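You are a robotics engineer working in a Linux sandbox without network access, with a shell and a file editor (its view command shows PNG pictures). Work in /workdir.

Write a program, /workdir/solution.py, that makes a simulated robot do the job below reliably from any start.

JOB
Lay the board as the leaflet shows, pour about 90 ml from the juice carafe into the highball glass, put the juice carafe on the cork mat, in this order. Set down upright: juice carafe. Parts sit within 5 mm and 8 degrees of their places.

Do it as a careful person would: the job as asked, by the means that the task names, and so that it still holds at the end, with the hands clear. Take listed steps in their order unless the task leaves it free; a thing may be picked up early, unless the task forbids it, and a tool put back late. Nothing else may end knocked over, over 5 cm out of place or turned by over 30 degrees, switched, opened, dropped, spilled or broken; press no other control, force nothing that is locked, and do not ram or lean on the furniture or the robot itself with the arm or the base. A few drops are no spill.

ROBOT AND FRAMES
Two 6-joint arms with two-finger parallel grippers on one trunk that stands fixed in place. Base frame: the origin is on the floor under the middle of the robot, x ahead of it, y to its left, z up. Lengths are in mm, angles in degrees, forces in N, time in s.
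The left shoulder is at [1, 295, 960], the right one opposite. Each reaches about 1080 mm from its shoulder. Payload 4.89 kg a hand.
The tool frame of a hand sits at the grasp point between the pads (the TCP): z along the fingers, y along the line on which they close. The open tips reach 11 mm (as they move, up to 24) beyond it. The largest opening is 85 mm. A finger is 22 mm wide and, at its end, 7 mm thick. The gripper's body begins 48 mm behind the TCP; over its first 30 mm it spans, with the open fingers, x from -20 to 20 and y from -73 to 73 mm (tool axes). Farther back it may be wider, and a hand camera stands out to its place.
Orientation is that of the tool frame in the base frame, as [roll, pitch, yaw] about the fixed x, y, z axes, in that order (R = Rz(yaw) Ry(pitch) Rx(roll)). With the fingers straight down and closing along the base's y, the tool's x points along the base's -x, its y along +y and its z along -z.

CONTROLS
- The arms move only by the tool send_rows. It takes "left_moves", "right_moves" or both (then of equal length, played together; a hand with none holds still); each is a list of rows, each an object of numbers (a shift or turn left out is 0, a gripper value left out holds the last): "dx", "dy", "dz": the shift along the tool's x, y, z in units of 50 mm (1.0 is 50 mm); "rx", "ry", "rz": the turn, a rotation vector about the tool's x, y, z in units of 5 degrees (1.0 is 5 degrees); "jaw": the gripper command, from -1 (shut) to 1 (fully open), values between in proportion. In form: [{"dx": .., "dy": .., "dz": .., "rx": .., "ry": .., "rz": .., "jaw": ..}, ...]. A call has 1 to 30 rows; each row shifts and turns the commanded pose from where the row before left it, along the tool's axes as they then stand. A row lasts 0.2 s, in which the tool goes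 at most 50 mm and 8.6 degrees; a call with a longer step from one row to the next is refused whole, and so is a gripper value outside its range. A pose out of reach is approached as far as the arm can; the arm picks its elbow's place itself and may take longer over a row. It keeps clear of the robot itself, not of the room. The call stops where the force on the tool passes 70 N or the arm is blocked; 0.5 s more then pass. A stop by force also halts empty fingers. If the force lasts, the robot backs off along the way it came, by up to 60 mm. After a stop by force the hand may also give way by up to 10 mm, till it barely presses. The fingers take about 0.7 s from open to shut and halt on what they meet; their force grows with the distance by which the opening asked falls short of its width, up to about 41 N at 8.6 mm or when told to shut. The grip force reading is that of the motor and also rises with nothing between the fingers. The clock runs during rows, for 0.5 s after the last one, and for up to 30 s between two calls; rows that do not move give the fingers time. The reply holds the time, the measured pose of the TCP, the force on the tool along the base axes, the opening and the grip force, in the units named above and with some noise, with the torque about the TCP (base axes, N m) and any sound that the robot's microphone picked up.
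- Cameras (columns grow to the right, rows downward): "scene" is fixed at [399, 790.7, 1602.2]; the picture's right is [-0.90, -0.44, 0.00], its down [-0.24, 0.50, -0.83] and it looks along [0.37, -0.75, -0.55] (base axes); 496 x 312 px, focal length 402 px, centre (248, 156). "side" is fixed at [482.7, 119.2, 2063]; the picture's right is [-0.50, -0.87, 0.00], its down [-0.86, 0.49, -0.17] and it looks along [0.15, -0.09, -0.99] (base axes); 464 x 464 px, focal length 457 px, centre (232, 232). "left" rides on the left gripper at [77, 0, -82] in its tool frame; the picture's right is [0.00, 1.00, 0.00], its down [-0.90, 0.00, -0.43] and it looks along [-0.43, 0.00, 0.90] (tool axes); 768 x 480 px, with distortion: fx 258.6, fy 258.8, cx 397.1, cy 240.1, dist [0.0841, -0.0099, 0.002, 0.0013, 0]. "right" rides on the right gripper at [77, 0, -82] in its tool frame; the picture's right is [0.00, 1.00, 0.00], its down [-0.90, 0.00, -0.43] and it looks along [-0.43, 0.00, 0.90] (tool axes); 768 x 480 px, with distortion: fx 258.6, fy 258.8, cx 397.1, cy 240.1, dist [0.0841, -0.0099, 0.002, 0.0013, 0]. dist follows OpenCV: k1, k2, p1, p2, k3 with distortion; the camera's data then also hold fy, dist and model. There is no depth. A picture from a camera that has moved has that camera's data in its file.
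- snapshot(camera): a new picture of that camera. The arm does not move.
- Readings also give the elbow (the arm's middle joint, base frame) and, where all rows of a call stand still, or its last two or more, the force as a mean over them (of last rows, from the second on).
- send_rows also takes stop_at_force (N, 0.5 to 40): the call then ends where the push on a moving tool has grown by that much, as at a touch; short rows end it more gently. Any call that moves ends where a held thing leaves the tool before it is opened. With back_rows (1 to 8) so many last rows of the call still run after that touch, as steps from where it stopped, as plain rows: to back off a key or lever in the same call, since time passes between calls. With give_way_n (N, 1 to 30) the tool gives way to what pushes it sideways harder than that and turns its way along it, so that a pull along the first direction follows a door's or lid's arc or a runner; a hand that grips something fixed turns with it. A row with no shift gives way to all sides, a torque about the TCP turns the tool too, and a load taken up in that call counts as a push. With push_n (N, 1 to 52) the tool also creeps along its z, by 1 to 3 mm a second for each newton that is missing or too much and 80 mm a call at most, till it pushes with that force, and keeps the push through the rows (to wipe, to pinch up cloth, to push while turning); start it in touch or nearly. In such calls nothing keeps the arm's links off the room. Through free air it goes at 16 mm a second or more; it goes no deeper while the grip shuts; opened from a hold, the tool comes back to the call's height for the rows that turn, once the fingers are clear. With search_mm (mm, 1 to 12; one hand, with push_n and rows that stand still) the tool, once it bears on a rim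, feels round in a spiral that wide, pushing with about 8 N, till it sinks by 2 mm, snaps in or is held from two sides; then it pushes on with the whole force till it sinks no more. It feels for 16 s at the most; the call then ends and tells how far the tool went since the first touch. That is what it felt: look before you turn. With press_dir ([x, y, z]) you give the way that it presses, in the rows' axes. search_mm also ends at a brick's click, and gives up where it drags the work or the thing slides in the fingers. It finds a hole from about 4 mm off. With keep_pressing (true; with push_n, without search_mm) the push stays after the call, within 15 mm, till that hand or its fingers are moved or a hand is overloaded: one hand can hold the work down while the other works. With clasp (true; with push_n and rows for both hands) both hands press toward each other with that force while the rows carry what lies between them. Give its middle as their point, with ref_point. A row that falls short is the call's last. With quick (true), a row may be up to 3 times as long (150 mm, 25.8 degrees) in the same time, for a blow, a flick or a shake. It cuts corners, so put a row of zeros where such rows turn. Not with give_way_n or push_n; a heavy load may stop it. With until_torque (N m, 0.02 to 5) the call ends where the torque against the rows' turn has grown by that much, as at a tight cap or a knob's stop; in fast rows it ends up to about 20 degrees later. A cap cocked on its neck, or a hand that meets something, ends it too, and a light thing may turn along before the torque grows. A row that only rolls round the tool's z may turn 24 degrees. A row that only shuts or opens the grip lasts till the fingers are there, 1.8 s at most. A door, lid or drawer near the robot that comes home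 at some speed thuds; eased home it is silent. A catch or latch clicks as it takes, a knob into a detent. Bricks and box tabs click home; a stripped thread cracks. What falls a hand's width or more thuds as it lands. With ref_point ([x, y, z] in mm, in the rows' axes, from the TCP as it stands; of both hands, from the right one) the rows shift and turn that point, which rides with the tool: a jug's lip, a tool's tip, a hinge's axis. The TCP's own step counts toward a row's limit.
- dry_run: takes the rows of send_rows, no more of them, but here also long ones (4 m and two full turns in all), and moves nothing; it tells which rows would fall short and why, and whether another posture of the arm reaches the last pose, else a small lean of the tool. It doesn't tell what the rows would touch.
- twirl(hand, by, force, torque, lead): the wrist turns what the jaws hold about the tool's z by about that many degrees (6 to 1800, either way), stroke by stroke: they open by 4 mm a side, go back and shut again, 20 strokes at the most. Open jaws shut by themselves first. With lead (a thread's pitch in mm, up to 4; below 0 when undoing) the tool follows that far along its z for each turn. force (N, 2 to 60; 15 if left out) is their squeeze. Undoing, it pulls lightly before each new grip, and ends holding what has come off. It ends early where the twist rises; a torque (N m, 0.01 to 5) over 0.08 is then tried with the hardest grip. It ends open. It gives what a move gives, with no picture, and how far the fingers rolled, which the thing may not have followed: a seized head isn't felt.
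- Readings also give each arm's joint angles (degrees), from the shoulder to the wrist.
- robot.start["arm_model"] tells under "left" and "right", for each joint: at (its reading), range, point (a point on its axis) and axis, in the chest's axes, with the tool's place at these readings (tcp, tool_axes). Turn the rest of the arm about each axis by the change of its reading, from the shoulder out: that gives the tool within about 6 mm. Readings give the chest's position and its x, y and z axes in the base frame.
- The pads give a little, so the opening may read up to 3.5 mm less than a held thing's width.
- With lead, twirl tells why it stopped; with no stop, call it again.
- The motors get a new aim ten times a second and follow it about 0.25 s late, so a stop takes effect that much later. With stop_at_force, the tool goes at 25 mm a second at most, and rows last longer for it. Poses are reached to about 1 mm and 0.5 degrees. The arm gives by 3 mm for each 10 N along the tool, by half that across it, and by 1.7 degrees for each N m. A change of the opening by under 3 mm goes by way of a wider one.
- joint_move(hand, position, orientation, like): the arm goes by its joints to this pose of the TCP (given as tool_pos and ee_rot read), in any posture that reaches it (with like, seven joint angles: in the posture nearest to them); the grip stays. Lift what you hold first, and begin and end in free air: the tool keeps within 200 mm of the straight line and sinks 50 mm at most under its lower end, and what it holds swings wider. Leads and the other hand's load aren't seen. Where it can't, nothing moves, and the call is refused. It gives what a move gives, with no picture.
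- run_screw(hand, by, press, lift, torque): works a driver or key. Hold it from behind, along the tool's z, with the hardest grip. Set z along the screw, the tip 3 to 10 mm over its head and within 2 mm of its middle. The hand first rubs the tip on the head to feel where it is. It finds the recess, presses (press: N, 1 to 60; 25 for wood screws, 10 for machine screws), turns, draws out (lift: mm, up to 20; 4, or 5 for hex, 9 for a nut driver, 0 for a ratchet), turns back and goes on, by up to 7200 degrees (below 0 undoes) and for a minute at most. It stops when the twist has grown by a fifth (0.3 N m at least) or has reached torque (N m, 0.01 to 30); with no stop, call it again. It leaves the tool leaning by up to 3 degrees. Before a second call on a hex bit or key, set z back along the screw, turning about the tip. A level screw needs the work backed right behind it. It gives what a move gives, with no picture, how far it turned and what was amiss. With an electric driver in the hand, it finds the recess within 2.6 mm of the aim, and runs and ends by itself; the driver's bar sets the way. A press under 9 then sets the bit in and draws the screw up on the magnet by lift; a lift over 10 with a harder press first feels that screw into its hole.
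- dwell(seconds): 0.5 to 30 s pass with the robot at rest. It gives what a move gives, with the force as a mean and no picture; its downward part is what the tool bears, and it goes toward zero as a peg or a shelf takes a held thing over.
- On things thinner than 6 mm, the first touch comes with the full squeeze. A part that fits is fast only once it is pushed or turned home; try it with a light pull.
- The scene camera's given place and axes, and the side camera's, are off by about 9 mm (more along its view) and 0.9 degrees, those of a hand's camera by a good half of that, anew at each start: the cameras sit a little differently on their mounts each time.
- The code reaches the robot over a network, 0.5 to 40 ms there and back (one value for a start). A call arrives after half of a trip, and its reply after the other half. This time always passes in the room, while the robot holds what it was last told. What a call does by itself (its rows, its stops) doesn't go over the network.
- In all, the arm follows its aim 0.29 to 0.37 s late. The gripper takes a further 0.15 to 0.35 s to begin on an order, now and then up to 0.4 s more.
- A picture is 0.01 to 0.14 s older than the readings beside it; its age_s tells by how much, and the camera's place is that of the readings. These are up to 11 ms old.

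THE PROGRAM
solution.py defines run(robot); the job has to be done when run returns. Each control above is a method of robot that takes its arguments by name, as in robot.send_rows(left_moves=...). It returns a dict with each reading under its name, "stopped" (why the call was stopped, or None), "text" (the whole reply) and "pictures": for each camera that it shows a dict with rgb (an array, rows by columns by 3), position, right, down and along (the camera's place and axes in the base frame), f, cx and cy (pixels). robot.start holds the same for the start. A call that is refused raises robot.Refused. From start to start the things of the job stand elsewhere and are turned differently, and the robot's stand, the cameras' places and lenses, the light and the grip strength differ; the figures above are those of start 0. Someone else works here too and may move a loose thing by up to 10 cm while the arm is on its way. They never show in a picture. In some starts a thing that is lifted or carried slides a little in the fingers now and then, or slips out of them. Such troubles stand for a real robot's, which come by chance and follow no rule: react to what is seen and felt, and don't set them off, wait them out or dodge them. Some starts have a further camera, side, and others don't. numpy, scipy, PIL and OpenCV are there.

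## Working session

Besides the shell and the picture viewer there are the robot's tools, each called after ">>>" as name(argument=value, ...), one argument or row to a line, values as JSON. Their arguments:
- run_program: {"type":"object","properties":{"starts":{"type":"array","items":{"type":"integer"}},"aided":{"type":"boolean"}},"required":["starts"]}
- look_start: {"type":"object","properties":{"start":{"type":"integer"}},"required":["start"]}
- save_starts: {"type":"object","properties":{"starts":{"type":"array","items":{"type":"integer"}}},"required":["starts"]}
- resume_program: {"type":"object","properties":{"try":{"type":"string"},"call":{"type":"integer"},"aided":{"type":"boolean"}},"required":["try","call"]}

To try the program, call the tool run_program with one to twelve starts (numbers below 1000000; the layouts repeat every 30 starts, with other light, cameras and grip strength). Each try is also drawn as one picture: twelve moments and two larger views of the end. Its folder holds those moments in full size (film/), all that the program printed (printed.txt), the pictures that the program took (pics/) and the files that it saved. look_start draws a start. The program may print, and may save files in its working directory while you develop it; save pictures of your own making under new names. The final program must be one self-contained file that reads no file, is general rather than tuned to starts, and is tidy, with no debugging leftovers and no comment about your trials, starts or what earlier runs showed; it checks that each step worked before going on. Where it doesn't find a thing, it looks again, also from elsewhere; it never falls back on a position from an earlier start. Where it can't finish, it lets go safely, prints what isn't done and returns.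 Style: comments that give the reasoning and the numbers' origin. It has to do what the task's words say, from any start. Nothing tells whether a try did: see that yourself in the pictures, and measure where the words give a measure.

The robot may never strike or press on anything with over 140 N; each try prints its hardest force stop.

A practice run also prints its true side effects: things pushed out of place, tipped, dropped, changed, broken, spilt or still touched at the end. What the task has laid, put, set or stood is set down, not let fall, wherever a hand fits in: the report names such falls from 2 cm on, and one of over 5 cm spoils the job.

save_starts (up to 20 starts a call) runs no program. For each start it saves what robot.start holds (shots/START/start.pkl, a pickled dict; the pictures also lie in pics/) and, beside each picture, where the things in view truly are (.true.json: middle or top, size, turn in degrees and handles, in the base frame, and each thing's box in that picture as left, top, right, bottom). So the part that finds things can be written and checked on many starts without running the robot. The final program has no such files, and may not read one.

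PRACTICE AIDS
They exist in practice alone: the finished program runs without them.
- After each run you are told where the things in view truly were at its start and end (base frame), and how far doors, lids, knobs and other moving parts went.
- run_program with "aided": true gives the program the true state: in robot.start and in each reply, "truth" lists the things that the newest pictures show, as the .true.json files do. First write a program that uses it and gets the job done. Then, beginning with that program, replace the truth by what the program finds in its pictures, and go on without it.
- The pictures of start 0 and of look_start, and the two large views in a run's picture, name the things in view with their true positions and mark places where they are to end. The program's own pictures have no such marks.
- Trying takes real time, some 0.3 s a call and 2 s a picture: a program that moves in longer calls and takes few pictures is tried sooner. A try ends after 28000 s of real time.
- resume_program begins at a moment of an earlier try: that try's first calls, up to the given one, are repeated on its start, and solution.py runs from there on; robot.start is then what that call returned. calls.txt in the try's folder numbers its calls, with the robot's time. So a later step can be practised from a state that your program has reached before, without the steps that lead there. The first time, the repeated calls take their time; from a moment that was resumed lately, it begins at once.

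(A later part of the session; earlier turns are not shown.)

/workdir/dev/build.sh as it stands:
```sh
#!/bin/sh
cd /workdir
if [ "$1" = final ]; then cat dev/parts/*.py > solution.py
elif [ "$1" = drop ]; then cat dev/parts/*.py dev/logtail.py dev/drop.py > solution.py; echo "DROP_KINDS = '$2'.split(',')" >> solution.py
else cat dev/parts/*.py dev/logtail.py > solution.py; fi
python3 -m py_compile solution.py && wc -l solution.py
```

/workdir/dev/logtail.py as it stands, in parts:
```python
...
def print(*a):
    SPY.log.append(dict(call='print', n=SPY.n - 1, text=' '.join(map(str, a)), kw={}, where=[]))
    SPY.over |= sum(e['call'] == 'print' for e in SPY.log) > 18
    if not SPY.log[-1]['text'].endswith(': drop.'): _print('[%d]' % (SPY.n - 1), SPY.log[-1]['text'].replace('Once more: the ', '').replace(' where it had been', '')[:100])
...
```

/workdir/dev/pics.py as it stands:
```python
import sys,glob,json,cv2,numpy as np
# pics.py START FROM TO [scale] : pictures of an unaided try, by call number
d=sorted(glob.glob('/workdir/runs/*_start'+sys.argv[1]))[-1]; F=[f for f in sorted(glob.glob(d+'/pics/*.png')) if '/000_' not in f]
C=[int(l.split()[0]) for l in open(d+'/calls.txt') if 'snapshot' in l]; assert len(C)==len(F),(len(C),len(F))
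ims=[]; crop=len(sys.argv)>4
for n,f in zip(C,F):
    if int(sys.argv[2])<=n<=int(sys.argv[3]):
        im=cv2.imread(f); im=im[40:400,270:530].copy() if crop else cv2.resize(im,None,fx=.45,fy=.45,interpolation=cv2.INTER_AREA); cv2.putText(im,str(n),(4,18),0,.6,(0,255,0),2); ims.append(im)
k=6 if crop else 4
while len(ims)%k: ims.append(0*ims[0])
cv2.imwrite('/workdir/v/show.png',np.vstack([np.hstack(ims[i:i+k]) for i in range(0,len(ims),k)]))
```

```bash
cd /workdir; ls runs | wc -l; grep -i -H "left the" runs/*/printed.txt | cut -c1-150
```

```text
187
runs/013_start63/printed.txt:Once more: the right arm stopped on its way: stopped in row 10 (right hand): the held thing left the tool; the commanded 
runs/015_start61/printed.txt:[244] Once more: the right arm stopped on its way: stopped in row 8 (right hand): the held thing left the tool; the comma
runs/016_start78/printed.txt:[186] Once more: the left arm stopped on its way: stopped in row 23 (left hand): the held thing left the tool; the c
runs/019_start212/printed.txt:Once more: the left arm stopped on its way: stopped in row 10 (left hand): the held thing left the tool; the commanded p
runs/021_start246/printed.txt:[160] Once more: the left arm stopped on its way: stopped in row 4 (left hand): the held thing left the tool; the co
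runs/021_start259/printed.txt:[158] Once more: the left arm stopped on its way: stopped in row 6 (left hand): the held thing left the tool; the co
runs/021_start263/printed.txt:[170] Once more: the left arm stopped on its way: stopped in row 14 (left hand): the held thing left the tool; the c
runs/021_start263/printed.txt:[203] Once more: the left arm stopped on its way: stopped in row 9 (left hand): the held thing left the tool; the co
runs/022_start270/printed.txt:[150] Once more: the left arm stopped on its way: the held thing left the tool.
runs/022_start271/printed.txt:[157] Once more: the left arm stopped on its way: the held thing left the tool.
runs/022_start271/printed.txt:[205] Once more: the right arm stopped on its way: stopped in row 9 (right hand): the held thing left the tool; the 
runs/022_start272/printed.txt:[170] Once more: the left arm stopped on its way: the held thing left the tool.
runs/022_start273/printed.txt:[176] Once more: the left arm stopped on its way: the held thing left the tool.
runs/022_start274/printed.txt:[163] Once more: the left arm stopped on its way: the held thing left the tool.
runs/022_start275/printed.txt:[148] Once more: the left arm stopped on its way: the held thing left the tool.
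runs/022_start276/printed.txt:[171] Once more: the left arm stopped on its way: the held thing left the tool.
runs/022_start277/printed.txt:[178] Once more: the left arm stopped on its way: the held thing left the tool.
runs/022_start278/printed.txt:[148] Once more: the left arm stopped on its way: the held thing left the tool.
runs/022_start289/printed.txt:[149] Once more: the left arm stopped on its way: the held thing left the tool.
runs/022_start293/printed.txt:[152] Once more: the left arm stopped on its way: the held thing left the tool.
runs/022_start297/printed.txt:[173] Once more: the left arm stopped on its way: the held thing left the tool.
runs/028_start350/printed.txt:Once more: the right arm stopped on its way: stopped in row 10 (right hand): the held thing left the tool; the commanded
runs/028_start355/printed.txt:Once more: the right arm stopped on its way: stopped in row 13 (right hand): the held thing left the tool; the commanded
runs/028_start355/printed.txt:Once more: the right arm stopped on its way: stopped in row 9 (right hand): the held thing left the tool; the commanded 
runs/028_start357/printed.txt:Once more: the left arm stopped on its way: stopped in row 8 (left hand): the held thing left the tool; the commanded po
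runs/032_start351/printed.txt:<run_path>.Failed: the right arm stopped on its way: stopped in row 12 (right hand): the held thing left the tool; the c
runs/033_start351/printed.txt:<run_path>.Failed: the right arm stopped on its way: stopped in row 4 (right hand): the held thing left the tool; the co
runs/034_start351/printed.txt:<run_path>.Failed: the right arm stopped on its way: stopped in row 11 (right hand): the held thing left the tool; the c
runs/037_start351/printed.txt:<run_path>.Failed: the right arm stopped on its way: stopped in row 20 (right hand): the held thing left the tool; the c
runs/039_start75/printed.txt:[47] right arm stopped on its way: stopped in row 11 (right hand): the held thing left the tool; the comm
runs/039_start75/printed.txt:[235] right arm stopped on its way: stopped in row 8 (right hand): the held thing left the tool; the comma
runs/041_start263/printed.txt:[163] left arm stopped on its way: stopped in row 18 (left hand): the held thing left the tool; the comman
runs/042_start366/printed.txt:Once more: the left arm stopped on its way: stopped in row 10 (left hand): the held thing left the tool; the commanded p
```

```bash
cd /workdir; sed -n 165,215p runs/042_start366/calls.txt | tr '\n' ';'; python3 dev/pics.py 366 165 240
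```

```text
165 360.0 s snapshot;166 364.1 s send_rows;167 368.8 s send_rows;168 370.5 s send_rows;169 371.4 s send_rows;170 374.8 s send_rows;171 376.3 s send_rows;172 377.8 s send_rows;173 378.7 s send_rows;174 381.3 s send_rows;175 382.2 s send_rows;176 382.3 s snapshot;177 385.4 s send_rows;178 386.3 s send_rows;179 386.4 s snapshot;180 389.5 s send_rows;181 390.4 s send_rows;182 390.4 s snapshot;183 406.4 s send_rows;184 407.3 s send_rows;185 407.3 s snapshot;186 411.8 s send_rows;187 416.7 s send_rows;188 418.4 s send_rows;189 419.3 s send_rows;190 422.0 s send_rows;191 427.6 s send_rows;192 428.5 s send_rows;193 428.5 s snapshot;194 430.0 s send_rows;195 433.6 s send_rows;196 435.5 s send_rows;197 438.4 s send_rows;198 440.5 s send_rows;199 441.4 s send_rows;200 442.7 s send_rows;201 444.8 s send_rows;202 446.9 s send_rows;203 450.5 s send_rows;204 455.0 s send_rows;205 455.9 s send_rows;206 455.9 s snapshot;207 459.9 s send_rows;208 460.8 s send_rows;209 460.9 s snapshot;210 467.7 s send_rows;211 474.2 s send_rows;212 475.1 s send_rows;213 475.2 s snapshot;214 482.3 s send_rows;215 488.8 s send_rows;
```

View /workdir/v/show.png

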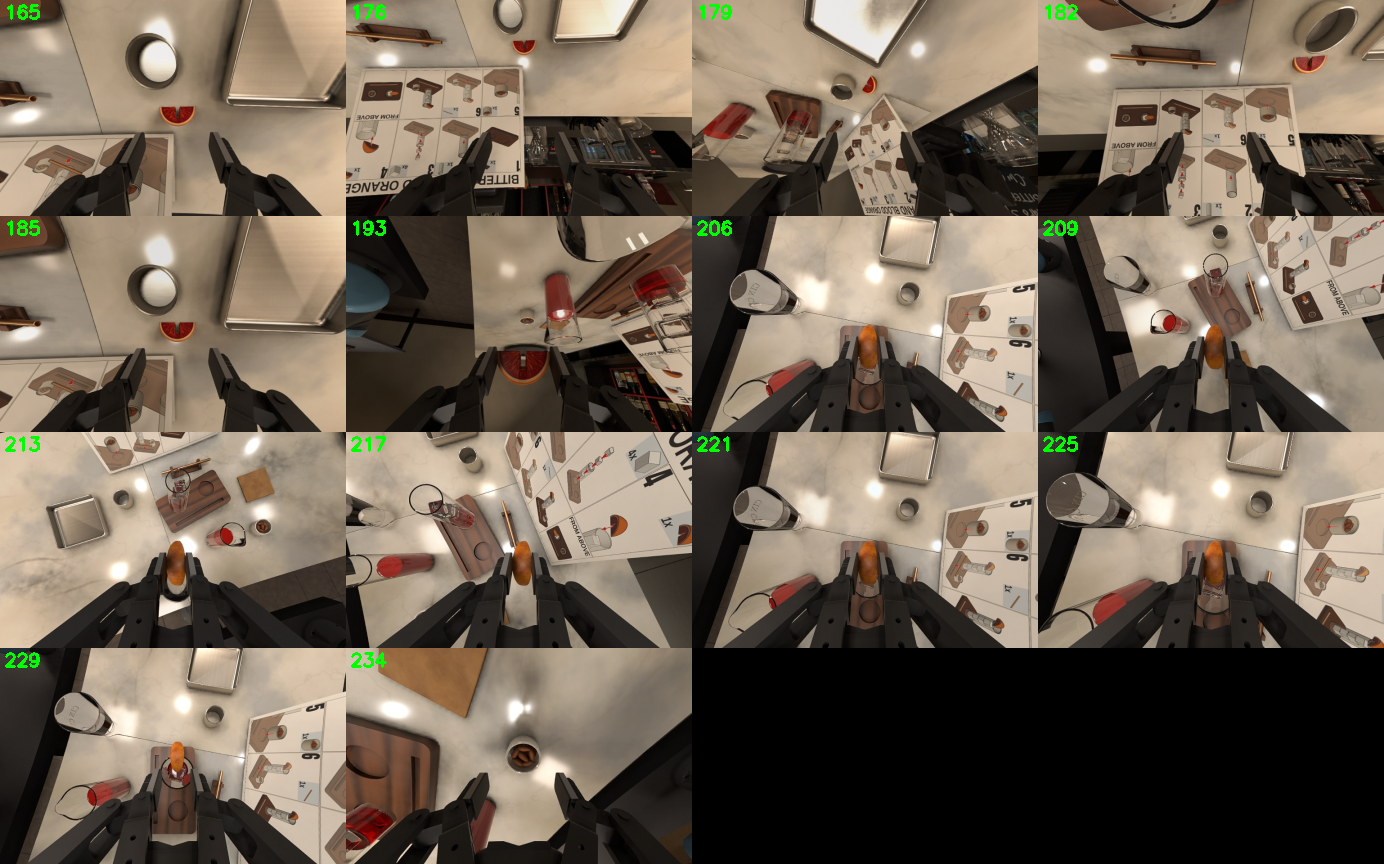

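```bash
cd /workdir; dev/build.sh final; cp solution.py dev/final_v2.py; rm -rf dev/parts_v2; cp -r dev/parts dev/parts_v2
```

```text
2209 solution.py
```

>>> run_program(
  starts=[370,371,372,373,374,375,376,377,378,379],
)

```text
start 370: the program ran to its end; ended at 884 s after 457 calls; force stops 0; side effects: none; picture: runs/044_start370/film.png
truly, at the start (base frame, mm): serving board middle [734.0, -45.0, 956.0], turned -70.0 degrees; highball glass middle [539.0, -308.0, 1017.0], turned -30.0 degrees; large ice cube middle [763.0, 135.0, 959.0], turned 116.0 degrees; large ice cube middle [682.0, 152.0, 959.0], turned -122.0 degrees; large ice cube middle [667.0, 218.0, 959.0], turned -38.0 degrees; large ice cube middle [722.0, 405.0, 963.0], turned -165.0 degrees; notched orange wedge middle [846.0, 190.0, 983.0], turned -111.0 degrees; almond ramekin middle [536.0, -186.0, 962.0], turned -118.0 degrees; copper straw middle [882.0, -84.0, 965.0], turned -87.0 degrees; juice carafe middle [842.0, -276.0, 1018.0], turned 132.0 degrees; cork mat top [720.0, -260.0, 950.0], turned -90.0 degrees; rocks glass middle [510.0, 110.0, 1002.0], turned -79.0 degrees
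truly, at the end (base frame, mm): serving board middle [734.0, -45.0, 956.0], turned -70.0 degrees; highball glass middle [733.0, 8.0, 1032.0], turned -40.0 degrees; large ice cube middle [738.0, 10.0, 1042.0], turned 96.0 degrees; large ice cube middle [735.0, 9.0, 986.0], turned -131.0 degrees; large ice cube middle [734.0, 7.0, 1014.0], turned -69.0 degrees; large ice cube middle [729.0, 15.0, 1070.0], turned 110.0 degrees; notched orange wedge middle [725.0, 34.0, 1103.0], turned -72.0 degrees; almond ramekin middle [770.0, -98.0, 977.0], turned -117.0 degrees; copper straw middle [691.0, -61.0, 964.0], turned -70.0 degrees; juice carafe middle [722.0, -260.0, 1023.0], turned 94.0 degrees; cork mat top [720.0, -260.0, 950.0], turned -90.0 degrees
Once more: the left arm stopped on its way: stopped in row 16 (left hand): the held thing left the tool; the commanded pose is now the measured one.
Poured 68 ml.
Poured 80 ml.
Poured 92 ml.
Once more: the mat did not show where it had been.
Once more: the carafe did not show where it had been.
All steps are done.

start 371: the program ran to its end; ended at 715 s after 226 calls; force stops 0; side effects: none; picture: runs/044_start371/film.png
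truly, at the start (base frame, mm): serving board middle [752.0, 2.0, 956.0], turned -96.0 degrees; highball glass middle [565.0, -230.0, 1017.0], turned -84.0 degrees; large ice cube middle [743.0, 224.0, 959.0], turned -26.0 degrees; large ice cube middle [496.0, 274.0, 959.0], turned 95.0 degrees; large ice cube middle [656.0, 281.0, 959.0], turned 112.0 degrees; large ice cube middle [522.0, -10.0, 959.0], turned 126.0 degrees; notched orange wedge middle [881.0, 208.0, 960.0], turned -47.0 degrees; almond ramekin middle [452.0, -80.0, 962.0], turned -13.0 degrees; copper straw middle [896.0, -2.0, 965.0], turned -76.0 degrees; juice carafe middle [598.0, -23.0, 1018.0], turned -95.0 degrees; cork mat top [720.0, -260.0, 950.0], turned -90.0 degrees; rocks glass middle [510.0, 110.0, 1002.0], turned -79.0 degrees
truly, at the end (base frame, mm): serving board middle [752.0, 2.0, 956.0], turned -96.0 degrees; highball glass middle [772.0, 50.0, 1032.0], turned -30.0 degrees; large ice cube middle [772.0, 47.0, 1070.0], turned -51.0 degrees; large ice cube middle [767.0, 51.0, 1014.0], turned 126.0 degrees; large ice cube middle [772.0, 44.0, 1042.0], turned 127.0 degrees; large ice cube middle [776.0, 52.0, 986.0], turned 98.0 degrees; notched orange wedge middle [774.0, 78.0, 1103.0], turned -95.0 degrees; almond ramekin middle [762.0, -61.0, 977.0], turned -64.0 degrees; copper straw middle [896.0, -2.0, 965.0], turned -76.0 degrees; juice carafe middle [598.0, -23.0, 1018.0], turned -95.0 degrees; cork mat top [720.0, -260.0, 950.0], turned -90.0 degrees
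Once more: the cup did not show where it had been.
Once more: the left arm finds no free way.
Once more: the left arm finds no free way.
Once more: the left arm finds no free way.
Once more: the left arm finds no free way.
Once more: the left arm finds no free way.
Once more: the left arm finds no free way.
Once more: the left arm finds no free way.
Once more: the left arm finds no free way.
Once more: the left arm finds no free way.
Once more: the left arm finds no free way.
Once more: the left arm finds no free way.
Once more: the left arm finds no free way.
Once more: the left arm finds no free way.
Once more: the left arm finds no free way.
Once more: the left arm finds no free way.
Not done: the straw into the groove; 90 ml of juice into the glass; the carafe onto the cork mat.

start 372: the program ran to its end; ended at 925 s after 439 calls; force stops 0; side effects: none; picture: runs/044_start372/film.png
truly, at the start (base frame, mm): serving board middle [704.0, -60.0, 956.0], turned 174.0 degrees; highball glass middle [561.0, -276.0, 1017.0], turned 143.0 degrees; large ice cube middle [596.0, 268.0, 959.0], turned 150.0 degrees; large ice cube middle [847.0, 238.0, 963.0], turned -101.0 degrees; large ice cube middle [938.0, 216.0, 959.0], turned 104.0 degrees; large ice cube middle [521.0, 103.0, 959.0], turned 92.0 degrees; notched orange wedge middle [818.0, 59.0, 983.0], turned -86.0 degrees; almond ramekin middle [487.0, -169.0, 962.0], turned 138.0 degrees; copper straw middle [879.0, -82.0, 965.0], turned -104.0 degrees; juice carafe middle [731.0, -222.0, 1018.0], turned -9.0 degrees; cork mat top [720.0, -360.0, 950.0], turned -90.0 degrees; rocks glass middle [510.0, 10.0, 1002.0], turned -79.0 degrees
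truly, at the end (base frame, mm): serving board middle [704.0, -60.0, 956.0], turned 174.0 degrees; highball glass middle [752.0, -81.0, 1032.0], turned 106.0 degrees; large ice cube middle [753.0, -77.0, 1014.0], turned 83.0 degrees; large ice cube middle [750.0, -77.0, 1070.0], turned -141.0 degrees; large ice cube middle [756.0, -84.0, 1042.0], turned 55.0 degrees; large ice cube middle [751.0, -86.0, 986.0], turned 143.0 degrees; notched orange wedge middle [779.0, -84.0, 1103.0], turned 174.0 degrees; almond ramekin middle [641.0, -69.0, 977.0], turned 117.0 degrees; copper straw middle [709.0, -14.0, 964.0], turned 174.0 degrees; juice carafe middle [720.0, -359.0, 1023.0], turned -59.0 degrees; cork mat top [720.0, -360.0, 950.0], turned -90.0 degrees
Once more: the cube did not show where it had been.
Once more: the straw did not show where it had been.
Poured 89 ml.
Once more: the carafe did not show where it had been.
All steps are done.

start 373: the program ran to its end; ended at 724 s after 365 calls; force stops 0; side effects: none; picture: runs/044_start373/film.png
truly, at the start (base frame, mm): serving board middle [723.0, 106.0, 956.0], turned -177.0 degrees; highball glass middle [607.0, -81.0, 1017.0], turned -56.0 degrees; large ice cube middle [673.0, 272.0, 959.0], turned 29.0 degrees; large ice cube middle [914.0, 476.0, 963.0], turned -25.0 degrees; large ice cube middle [611.0, 215.0, 959.0], turned 62.0 degrees; large ice cube middle [654.0, 488.0, 959.0], turned 0.0 degrees; notched orange wedge middle [815.0, 224.0, 960.0], turned 49.0 degrees; almond ramekin middle [469.0, -111.0, 962.0], turned -3.0 degrees; copper straw middle [903.0, 182.0, 965.0], turned -82.0 degrees; juice carafe middle [887.0, -117.0, 1018.0], turned -119.0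 degrees; cork mat top [720.0, -160.0, 950.0], turned -90.0 degrees; rocks glass middle [510.0, 210.0, 1002.0], turned -79.0 degrees
truly, at the end (base frame, mm): serving board middle [723.0, 106.0, 956.0], turned -177.0 degrees; highball glass middle [774.0, 93.0, 1032.0], turned -102.0 degrees; large ice cube middle [776.0, 95.0, 1014.0], turned 34.0 degrees; large ice cube middle [772.0, 101.0, 1070.0], turned -73.0 degrees; large ice cube middle [774.0, 87.0, 986.0], turned 90.0 degrees; large ice cube middle [780.0, 89.0, 1042.0], turned 19.0 degrees; notched orange wedge middle [802.0, 94.0, 1103.0], turned -176.0 degrees; almond ramekin middle [663.0, 85.0, 977.0], turned -44.0 degrees; copper straw middle [720.0, 153.0, 964.0], turned 4.0 degrees; juice carafe middle [721.0, -159.0, 1023.0], turned 113.0 degrees; cork mat top [720.0, -160.0, 950.0], turned -90.0 degrees; rocks glass middle [510.0, 210.0, 1002.0], turned -79.0 degrees
Once more: the cube did not show where it had been.
Once more: the straw did not show where it had been.
Once more: the carafe lies otherwise than the grip was chosen for.
Poured 85 ml.
Once more: the carafe did not show where it had been.
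All steps are done.

start 374: the program ran to its end; ended at 666 s after 329 calls; force stops 0; side effects: none; picture: runs/044_start374/film.png
truly, at the start (base frame, mm): serving board middle [765.0, -103.0, 956.0], turned -82.0 degrees; highball glass middle [489.0, -199.0, 1017.0], turned -129.0 degrees; large ice cube middle [826.0, 135.0, 959.0], turned -76.0 degrees; large ice cube middle [660.0, 190.0, 959.0], turned -82.0 degrees; large ice cube middle [620.0, 284.0, 959.0], turned -90.0 degrees; large ice cube middle [640.0, 96.0, 959.0], turned -38.0 degrees; notched orange wedge middle [758.0, 76.0, 983.0], turned -100.0 degrees; almond ramekin middle [592.0, -436.0, 962.0], turned 178.0 degrees; copper straw middle [880.0, -6.0, 965.0], turned -92.0 degrees; juice carafe middle [933.0, -376.0, 1018.0], turned -107.0 degrees; cork mat top [720.0, -360.0, 950.0], turned -90.0 degrees; rocks glass middle [510.0, 10.0, 1002.0], turned -79.0 degrees
truly, at the end (base frame, mm): serving board middle [765.0, -103.0, 956.0], turned -82.0 degrees; highball glass middle [773.0, -51.0, 1032.0], turned -121.0 degrees; large ice cube middle [773.0, -52.0, 1070.0], turned -112.0 degrees; large ice cube middle [773.0, -52.0, 1042.0], turned -37.0 degrees; large ice cube middle [770.0, -44.0, 1014.0], turned -159.0 degrees; large ice cube middle [771.0, -55.0, 986.0], turned -40.0 degrees; notched orange wedge middle [770.0, -23.0, 1103.0], turned -83.0 degrees; almond ramekin middle [790.0, -162.0, 977.0], turned 126.0 degrees; copper straw middle [718.0, -109.0, 964.0], turned -82.0 degrees; juice carafe middle [719.0, -361.0, 1023.0], turned 149.0 degrees; cork mat top [720.0, -360.0, 950.0], turned -90.0 degrees
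Poured 84 ml.
Once more: the carafe did not show where it had been.
All steps are done.

start 375: the program ran to its end; ended at 590 s after 300 calls; force stops 0; side effects: none; picture: runs/044_start375/film.png
truly, at the start (base frame, mm): serving board middle [723.0, -119.0, 956.0], turned -55.0 degrees; highball glass middle [544.0, -356.0, 1017.0], turned 164.0 degrees; large ice cube middle [590.0, 245.0, 959.0], turned 113.0 degrees; large ice cube middle [652.0, 112.0, 959.0], turned 157.0 degrees; large ice cube middle [720.0, 104.0, 959.0], turned -152.0 degrees; large ice cube middle [614.0, 177.0, 959.0], turned -109.0 degrees; notched orange wedge middle [795.0, 61.0, 983.0], turned -85.0 degrees; almond ramekin middle [526.0, -138.0, 962.0], turned -139.0 degrees; copper straw middle [890.0, -38.0, 965.0], turned -103.0 degrees; juice carafe middle [946.0, -322.0, 1018.0], turned -175.0 degrees; cork mat top [720.0, -360.0, 950.0], turned -90.0 degrees; rocks glass middle [510.0, 10.0, 1002.0], turned -79.0 degrees
truly, at the end (base frame, mm): serving board middle [723.0, -119.0, 956.0], turned -55.0 degrees; highball glass middle [709.0, -68.0, 1032.0], turned 114.0 degrees; large ice cube middle [711.0, -74.0, 986.0], turned 50.0 degrees; large ice cube middle [710.0, -65.0, 1042.0], turned 123.0 degrees; large ice cube middle [712.0, -70.0, 1070.0], turned -149.0 degrees; large ice cube middle [712.0, -66.0, 1014.0], turned -2.0 degrees; notched orange wedge middle [694.0, -46.0, 1103.0], turned -55.0 degrees; almond ramekin middle [771.0, -161.0, 977.0], turned -178.0 degrees; copper straw middle [685.0, -145.0, 964.0], turned -55.0 degrees; juice carafe middle [719.0, -360.0, 1023.0], turned 167.0 degrees; cork mat top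 [720.0, -360.0, 950.0], turned -90.0 degrees
Once more: the glass did not show where it had been.
Poured 93 ml.
Once more: the carafe did not show where it had been.
All steps are done.

start 376: the program ran to its end; ended at 635 s after 313 calls; force stops 0; side effects: none; picture: runs/044_start376/film.png
truly, at the start (base frame, mm): serving board middle [610.0, 519.0, 956.0], turned -49.0 degrees; highball glass middle [514.0, 271.0, 1017.0], turned 141.0 degrees; large ice cube middle [436.0, 353.0, 959.0], turned -107.0 degrees; large ice cube middle [581.0, 778.0, 959.0], turned -87.0 degrees; large ice cube middle [400.0, 584.0, 959.0], turned 78.0 degrees; large ice cube middle [240.0, 678.0, 959.0], turned -3.0 degrees; notched orange wedge middle [516.0, 724.0, 983.0], turned -23.0 degrees; almond ramekin middle [659.0, 222.0, 962.0], turned -86.0 degrees; copper straw middle [718.0, 624.0, 965.0], turned -53.0 degrees; juice carafe middle [521.0, 396.0, 1018.0], turned 175.0 degrees; cork mat top [764.0, 325.0, 950.0], turned -45.0 degrees; rocks glass middle [354.0, 438.0, 1002.0], turned -34.0 degrees
truly, at the end (base frame, mm): serving board middle [610.0, 519.0, 956.0], turned -49.0 degrees; highball glass middle [589.0, 567.0, 1032.0], turned 138.0 degrees; large ice cube middle [588.0, 566.0, 986.0], turned -124.0 degrees; large ice cube middle [595.0, 562.0, 1070.0], turned -49.0 degrees; large ice cube middle [586.0, 568.0, 1014.0], turned 39.0 degrees; large ice cube middle [591.0, 569.0, 1042.0], turned -71.0 degrees; notched orange wedge middle [571.0, 587.0, 1103.0], turned -49.0 degrees; almond ramekin middle [664.0, 485.0, 977.0], turned -89.0 degrees; copper straw middle [575.0, 489.0, 964.0], turned -49.0 degrees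; juice carafe middle [762.0, 324.0, 1023.0], turned 135.0 degrees; cork mat top [764.0, 325.0, 950.0], turned -45.0 degrees; rocks glass middle [354.0, 438.0, 1002.0], turned -34.0 degrees; garnish cup middle [493.0, 734.0, 965.0], turned -23.0 degrees
Once more: the cube did not show where it had been.
Once more: the glass did not show where it had been.
Poured 93 ml.
Once more: the carafe did not show where it had been.
All steps are done.

start 377: the program ran to its end; ended at 590 s after 310 calls; force stops 0; side effects: none; picture: runs/044_start377/film.png
truly, at the start (base frame, mm): serving board middle [770.0, -5.0, 956.0], turned -97.0 degrees; highball glass middle [523.0, -218.0, 1017.0], turned 3.0 degrees; large ice cube middle [767.0, 184.0, 959.0], turned 168.0 degrees; large ice cube middle [515.0, 3.0, 959.0], turned -141.0 degrees; large ice cube middle [644.0, 146.0, 959.0], turned -56.0 degrees; large ice cube middle [550.0, 198.0, 959.0], turned 9.0 degrees; notched orange wedge middle [872.0, 213.0, 983.0], turned -89.0 degrees; almond ramekin middle [638.0, 13.0, 962.0], turned 89.0 degrees; copper straw middle [899.0, -7.0, 965.0], turned -92.0 degrees; juice carafe middle [603.0, -129.0, 1018.0], turned 81.0 degrees; cork mat top [720.0, -260.0, 950.0], turned -90.0 degrees; rocks glass middle [510.0, 110.0, 1002.0], turned -79.0 degrees
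truly, at the end (base frame, mm): serving board middle [770.0, -5.0, 956.0], turned -97.0 degrees; highball glass middle [792.0, 44.0, 1032.0], turned 56.0 degrees; large ice cube middle [791.0, 44.0, 1070.0], turned 142.0 degrees; large ice cube middle [794.0, 45.0, 986.0], turned -172.0 degrees; large ice cube middle [793.0, 43.0, 1042.0], turned -37.0 degrees; large ice cube middle [794.0, 43.0, 1014.0], turned 52.0 degrees; notched orange wedge middle [795.0, 71.0, 1103.0], turned -97.0 degrees; almond ramekin middle [778.0, -69.0, 977.0], turned 66.0 degrees; copper straw middle [725.0, 0.0, 964.0], turned -97.0 degrees; juice carafe middle [719.0, -261.0, 1023.0], turned 87.0 degrees; cork mat top [720.0, -260.0, 950.0], turned -90.0 degrees
Once more: the straw did not show where it had been.
Poured 87 ml.
Once more: the mat did not show where it had been.
Once more: the carafe did not show where it had been.
All steps are done.

start 378: the program ran to its end; ended at 624 s after 311 calls; force stops 0; side effects: none; picture: runs/044_start378/film.png
truly, at the start (base frame, mm): serving board middle [719.0, -12.0, 956.0], turned -89.0 degrees; highball glass middle [694.0, -390.0, 1017.0], turned 140.0 degrees; large ice cube middle [635.0, 181.0, 959.0], turned 134.0 degrees; large ice cube middle [909.0, 293.0, 959.0], turned 177.0 degrees; large ice cube middle [675.0, 376.0, 963.0], turned 163.0 degrees; large ice cube middle [767.0, 367.0, 963.0], turned 64.0 degrees; notched orange wedge middle [838.0, 184.0, 983.0], turned -101.0 degrees; almond ramekin middle [545.0, -281.0, 962.0], turned -51.0 degrees; copper straw middle [859.0, 5.0, 965.0], turned -77.0 degrees; juice carafe middle [547.0, -185.0, 1018.0], turned 41.0 degrees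; cork mat top [720.0, -260.0, 950.0], turned -90.0 degrees; rocks glass middle [510.0, 110.0, 1002.0], turned -79.0 degrees
truly, at the end (base frame, mm): serving board middle [719.0, -12.0, 956.0], turned -89.0 degrees; highball glass middle [735.0, 36.0, 1032.0], turned 171.0 degrees; large ice cube middle [739.0, 36.0, 986.0], turned 121.0 degrees; large ice cube middle [734.0, 41.0, 1070.0], turned 121.0 degrees; large ice cube middle [730.0, 35.0, 1014.0], turned 119.0 degrees; large ice cube middle [736.0, 40.0, 1042.0], turned -61.0 degrees; notched orange wedge middle [735.0, 64.0, 1103.0], turned 90.0 degrees; almond ramekin middle [735.0, -76.0, 977.0], turned -66.0 degrees; copper straw middle [673.0, -12.0, 964.0], turned 90.0 degrees; juice carafe middle [719.0, -260.0, 1023.0], turned 73.0 degrees; cork mat top [720.0, -260.0, 950.0], turned -90.0 degrees
Once more: the glass did not show where it had been.
Poured 88 ml.
Once more: the carafe did not show where it had been.
All steps are done.

start 379: the program ran to its end; ended at 621 s after 303 calls; force stops 0; side effects: none; picture: runs/044_start379/film.png
truly, at the start (base frame, mm): serving board middle [732.0, 58.0, 956.0], turned -93.0 degrees; highball glass middle [615.0, -257.0, 1017.0], turned -79.0 degrees; large ice cube middle [721.0, 262.0, 959.0], turned -94.0 degrees; large ice cube middle [861.0, 310.0, 963.0], turned 179.0 degrees; large ice cube middle [704.0, 385.0, 959.0], turned 107.0 degrees; large ice cube middle [650.0, 233.0, 959.0], turned 47.0 degrees; notched orange wedge middle [893.0, 172.0, 951.0], turned 48.0 degrees; almond ramekin middle [530.0, -111.0, 962.0], turned -63.0 degrees; copper straw middle [880.0, 35.0, 965.0], turned -92.0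 degrees; juice carafe middle [822.0, -121.0, 1018.0], turned -151.0 degrees; cork mat top [720.0, -260.0, 950.0], turned -90.0 degrees; rocks glass middle [510.0, 110.0, 1002.0], turned -79.0 degrees
truly, at the end (base frame, mm): serving board middle [732.0, 58.0, 956.0], turned -93.0 degrees; highball glass middle [750.0, 108.0, 1032.0], turned -25.0 degrees; large ice cube middle [748.0, 109.0, 1014.0], turned -77.0 degrees; large ice cube middle [752.0, 110.0, 1070.0], turned 176.0 degrees; large ice cube middle [755.0, 108.0, 1042.0], turned 104.0 degrees; large ice cube middle [743.0, 106.0, 986.0], turned 26.0 degrees; notched orange wedge middle [752.0, 136.0, 1103.0], turned 86.0 degrees; almond ramekin middle [743.0, -6.0, 977.0], turned -97.0 degrees; copper straw middle [685.0, 59.0, 964.0], turned 87.0 degrees; juice carafe middle [720.0, -260.0, 1023.0], turned 149.0 degrees; cork mat top [720.0, -260.0, 950.0], turned -90.0 degrees
Poured 86 ml.
Once more: the carafe did not show where it had been.
All steps are done.
```

```bash
cd /workdir; tail -45 runs/044_start371/calls.txt | tr '\n' ';'; ls runs/044_start371/pics | grep png | tail -8; cat runs/044_start371/pics/$(ls runs/044_start371/pics | grep json | tail -1); cat dev/fake.py; cat dev/t_plan.py
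```

```text
182 374.0 s send_rows;183 374.9 s send_rows;184 374.9 s snapshot;185 376.3 s send_rows;186 378.6 s send_rows;187 379.5 s send_rows;188 379.5 s snapshot;189 388.0 s send_rows;190 389.3 s send_rows;191 393.8 s send_rows;192 394.7 s send_rows;193 394.7 s snapshot;194 396.1 s send_rows;195 400.9 s send_rows;196 403.1 s send_rows;197 404.0 s send_rows;198 406.3 s send_rows;199 411.1 s send_rows;200 412.0 s send_rows;201 412.0 s snapshot;202 414.5 s send_rows;203 418.4 s send_rows;204 419.3 s send_rows;205 419.3 s snapshot;206 420.7 s send_rows;207 423.0 s send_rows;208 423.9 s send_rows;209 423.9 s snapshot;210 444.8 s send_rows;211 446.1 s send_rows;212 448.0 s send_rows;213 463.7 s send_rows;214 480.9 s send_rows;215 501.6 s send_rows;216 518.2 s send_rows;217 537.2 s send_rows;218 556.9 s send_rows;219 576.4 s send_rows;220 597.7 s send_rows;221 617.3 s send_rows;222 634.2 s send_rows;223 654.0 s send_rows;224 672.9 s send_rows;225 693.8 s send_rows;226 714.9 s send_rows;204_left.png
213_left.png
217_left.png
222_left.png
227_right.png
236_right.png
240_right.png
245_right.png
{"position": [733.3, -133.2, 1139.6], "right": [-0.9346, 0.3557, -0.0012], "down": [0.3199, 0.8421, 0.4343], "along": [0.1556, 0.4055, -0.9008], "f": 258.6, "cx": 397.1, "cy": 240.1, "fy": 258.8, "dist": [0.0841, -0.0099, 0.002, 0.0013, 0], "model": "radial", "age_s": 0.12}# kinematic stand-in for dry testing of the planner
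class FakeRobot:
    class Refused(Exception): pass
    def __init__(s,n):
        s.start=start(n); s.r={k:v for k,v in s.start.items()}; s.P={}; s.rows=0; s.calls=0
        for h in HANDS:
            T=shift(*s.r[h+'_tool_pos']); T[:3,:3]=Rotation.from_euler('xyz',s.r[h+'_ee_rot'],degrees=True).as_matrix(); s.P[h]=T
    def send_rows(s,**kw):
        s.calls+=1
        for h in HANDS:
            rows=kw.get(h+'_moves',[]); assert len(rows)<=30
            for r in rows:
                d=50*np.array([r.get(k,0) for k in('dx','dy','dz')]); w=5*np.array([r.get(k,0) for k in('rx','ry','rz')])
                assert length(d)<=50 and length(w)<=8.6,(d,w)
                s.P[h]=s.P[h]@shift(*d)@spin(w); s.rows+=1
                if 'jaw' in r: s.r[h+'_width']=(r['jaw']+1)*42.5
            s.r[h+'_tool_pos']=s.P[h][:3,3]; s.r[h+'_ee_rot']=Rotation.from_matrix(s.P[h][:3,:3]).as_euler('xyz',True)
        s.r['time']=s.rows*.2+s.calls*.5
        return dict(s.r)
    def snapshot(s,camera):
        s.seen=getattr(s,'seen',[])+[(camera,s.P[camera])]; return {'pictures':s.start['pictures']}
import os; os.environ['OPENBLAS_NUM_THREADS']='1'
exec(open('/workdir/dev/lib.py').read()); exec(open('/workdir/dev/fake.py').read())
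def one(arg):
    s,seed=arg if isinstance(arg,tuple) else (arg,0)
    things,s0=synthetic(s) if s>=1000 else (layout(s),s%30)
    job=Job(FakeRobot(s0)); room=job.room; room.things=things; out=[f'{arg}:']; t0=time.time(); A=job.eyes.area
    E=ConvexHull(A[:,:2]).equations; room.bare=A,-(A[:,:2]@E[:,:2].T+E[:,2]).max(1)
    if seed:
        rng=np.random.default_rng(seed*100+s)
        for t in room.things:
            if t.kind not in HOLDS or t.kind=='cup': continue
            for _ in range(30):
                d=rng.uniform(30,100)*ring(1,0,36)[rng.integers(36)]; x,y,_z=t.pose[:3,3]+d; yaw=yaw_of(t.pose)+rng.uniform(-40,40); z=ground(np.array([x,y,0]),room.things)
                P=placed(x,y,z+4*(t.kind=='straw'),yaw)@turn('x',-69*(t.kind=='wedge' and rng.random()<.6))
                S=apply(P,SURFACE[t.kind]); me=Thing(t.kind,P)
                if z<950 and (np.array([x,y])@E[:,:2].T+E[:,2]).max()<-45 and all(o.distance(S).min()>(6 if o.kind!='pan' or z==945 else 2) and me.distance(o.surface()).min()>6 and apart(o.pose,P)>45*(o.kind!='pan') for o in room.besides(t)): t.pose=P; break
    def pick(thing,plan):
        out.append('%s%s:%s%.1f'%(thing.kind[:3],'*'*(posture(thing.kind,thing.pose)!=thing.kind),plan.hand[0].upper(),plan.cost)); job.last=thing
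        if thing.kind=='carafe': out.append('tilt%d az%d'%(length(lean_and_yaw(plan.grip.pose)[0]),lean_and_yaw(plan.grip.pose)[1]))
    def set_aside(hand,spot): job.last.pose=spot; job.last=None; out[-1]+='>(%d,%d)'%tuple(spot[:2,3])
    job.pick,job.set_aside=pick,set_aside; job.eyes.search=lambda *a:None
    for step in ('glass','ice','ice','ice','ice','wedge','ramekin','straw','juice'):
        kind=STEPS[step][0]; job.last=None
        try:
            for _ in range(4):
                if not job.last: job.advance(step)
        except Failed as e:
            job.last=max(room.all(kind),key=lambda t:length(t.pose[:2,3])); t=job.last; n=min(room.besides(t),key=lambda o:o.distance(t.surface()).min())
            out.append('%s%s:FAIL(%d,%d by %s %d)'%(kind,'*'*(posture(kind,t.pose)!=kind),*t.pose[:2,3],n.kind,n.distance(t.surface()).min()))
        if job.last is None: out.append('LOOP'); break
        if kind=='cube': room.things.remove(job.last)
        else: job.last.pose=job.places(kind)[1][0]
    if seed or s>=1000 or 'BRIEF' in os.environ: out=out[:1]+[o for o in out[1:] if '(' in o or o=='LOOP' or (':' in o and float(o.split(':')[1][1:])>2.5)]
    return ' '.join(out)+' t%.0f'%(time.time()-t0)
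R=pmap(one,eval(sys.argv[1]) if len(sys.argv)>1 else SURV)
print('\n'.join(r for r in R if ('FAIL' in r or 'LOOP' in r if 'FAILS' in os.environ else len(r.split())>2)),'\nof',len(R),'failed',sum('FAIL' in r or 'LOOP' in r for r in R))
```

View /workdir/runs/044_start371/film.png

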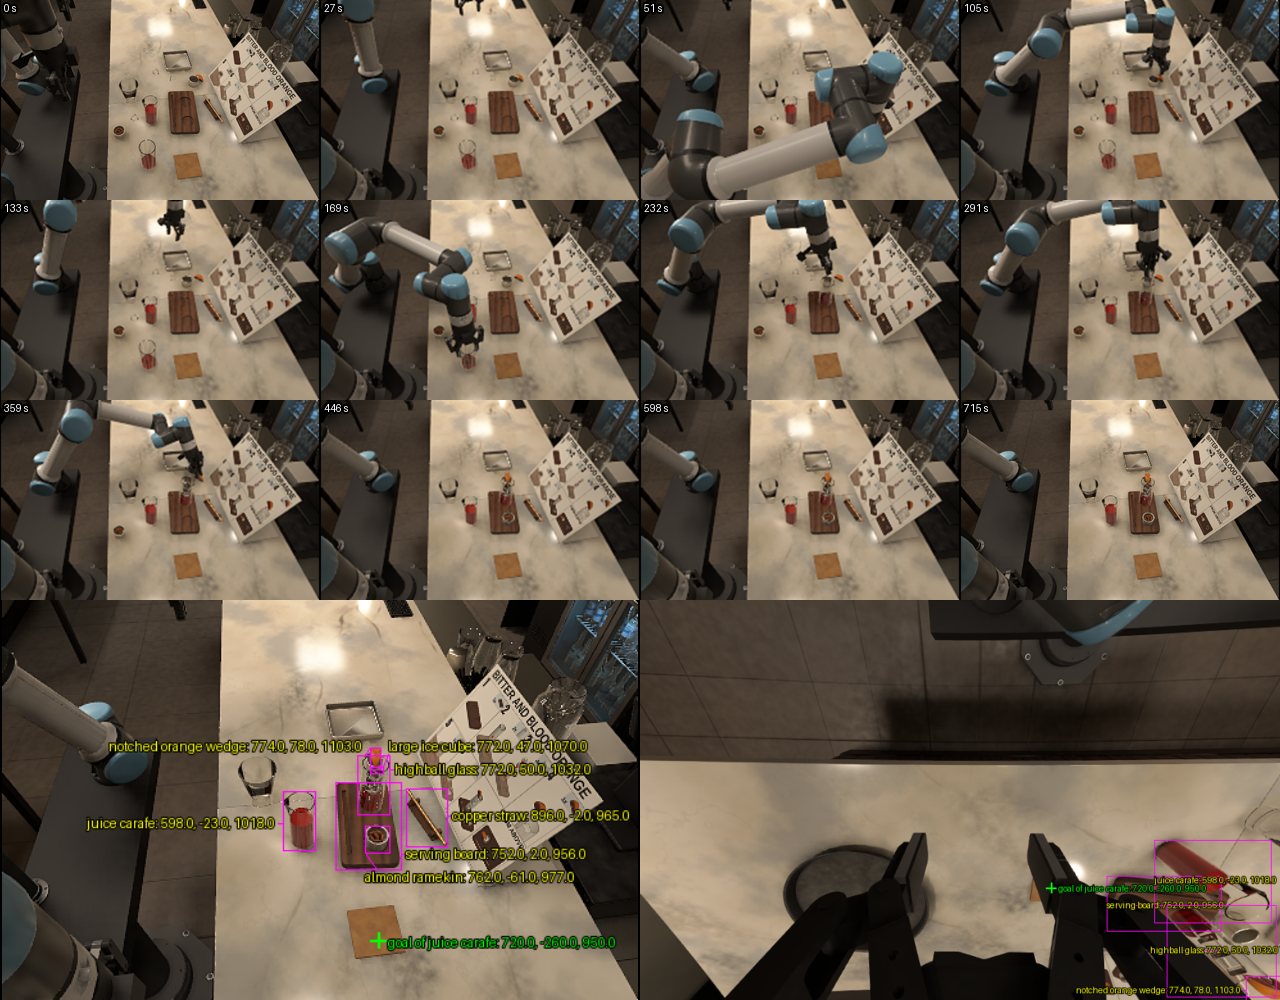

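>>> save_starts(
  starts=[370,371,372],
)

```text
shots/370: start.pkl, pics/000_scene.true.json, pics/000_right.true.json, pics/000_left.true.json, pics/000_side.true.json
shots/371: start.pkl, pics/000_scene.true.json, pics/000_right.true.json, pics/000_left.true.json, pics/000_side.true.json
shots/372: start.pkl, pics/000_scene.true.json, pics/000_right.true.json, pics/000_left.true.json, pics/000_side.true.json
```

```bash
cd /workdir; ls shots | tr '\n' ' '; grep snapshot runs/044_start372/calls.txt | awk '{printf "%s ",$1}'; echo; grep snapshot runs/044_start370/calls.txt | awk '{printf "%s ",$1}'; python3 dev/pics.py 372 225 400 crop; python3 -c "
import cv2; a=cv2.imread('v/show.png'); print(a.shape); cv2.imwrite('v/show.png',cv2.resize(a,None,fx=.7,fy=.7,interpolation=cv2.INTER_AREA))"
```

```text
0 1 10 11 12 13 14 15 16 17 18 19 2 20 21 22 23 24 25 26 27 28 29 3 351 355 357 370 371 372 4 5 6 7 8 9 4 7 10 13 16 19 23 26 29 32 35 38 41 44 47 50 53 56 60 63 66 70 73 76 80 83 87 91 94 97 101 104 107 110 113 116 119 122 125 128 131 134 138 141 144 148 156 160 164 168 176 180 184 188 196 200 204 209 212 215 218 222 230 234 238 242 250 254 258 263 271 275 279 284 292 296 300 305 313 319 323 334 338 342 346 349 352 356 359 362 366 374 378 382 386 390 400 404 408 411 415 419 422 425 428 432 435 438 
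4 7 10 13 16 19 23 26 29 32 35 38 41 49 53 57 61 69 73 77 82 90 94 98 103 111 115 119 124 132 136 140 145 157 160 163 167 175 189 193 197 201 209 213 217 221 229 233 237 241 244 247 252 260 264 268 272 276 286 290 294 298 301 304 310 315 323 326 332 336 344 348 352 356 360 369 373 377 380 384 388 392 396 405 409 413 416 419 422 425 429 433 437 440 443 446 450 453 456 (2160, 1560, 3)
```

```bash
cd /workdir; python3 dev/pics.py 372 41 148; python3 -c "
import cv2; a=cv2.imread('v/show.png'); print(a.shape); cv2.imwrite('v/show_a.png',cv2.resize(a,None,fx=.8,fy=.8,interpolation=cv2.INTER_AREA))"; python3 dev/pics.py 370 260 416 crop; python3 -c "
import cv2; a=cv2.imread('v/show.png'); print(a.shape); cv2.imwrite('v/show_b.png',cv2.resize(a,None,fx=.7,fy=.7,interpolation=cv2.INTER_AREA))"; python3 dev/pics.py 370 140 201
```

```text
(1944, 1384, 3)
(2160, 1560, 3)
```

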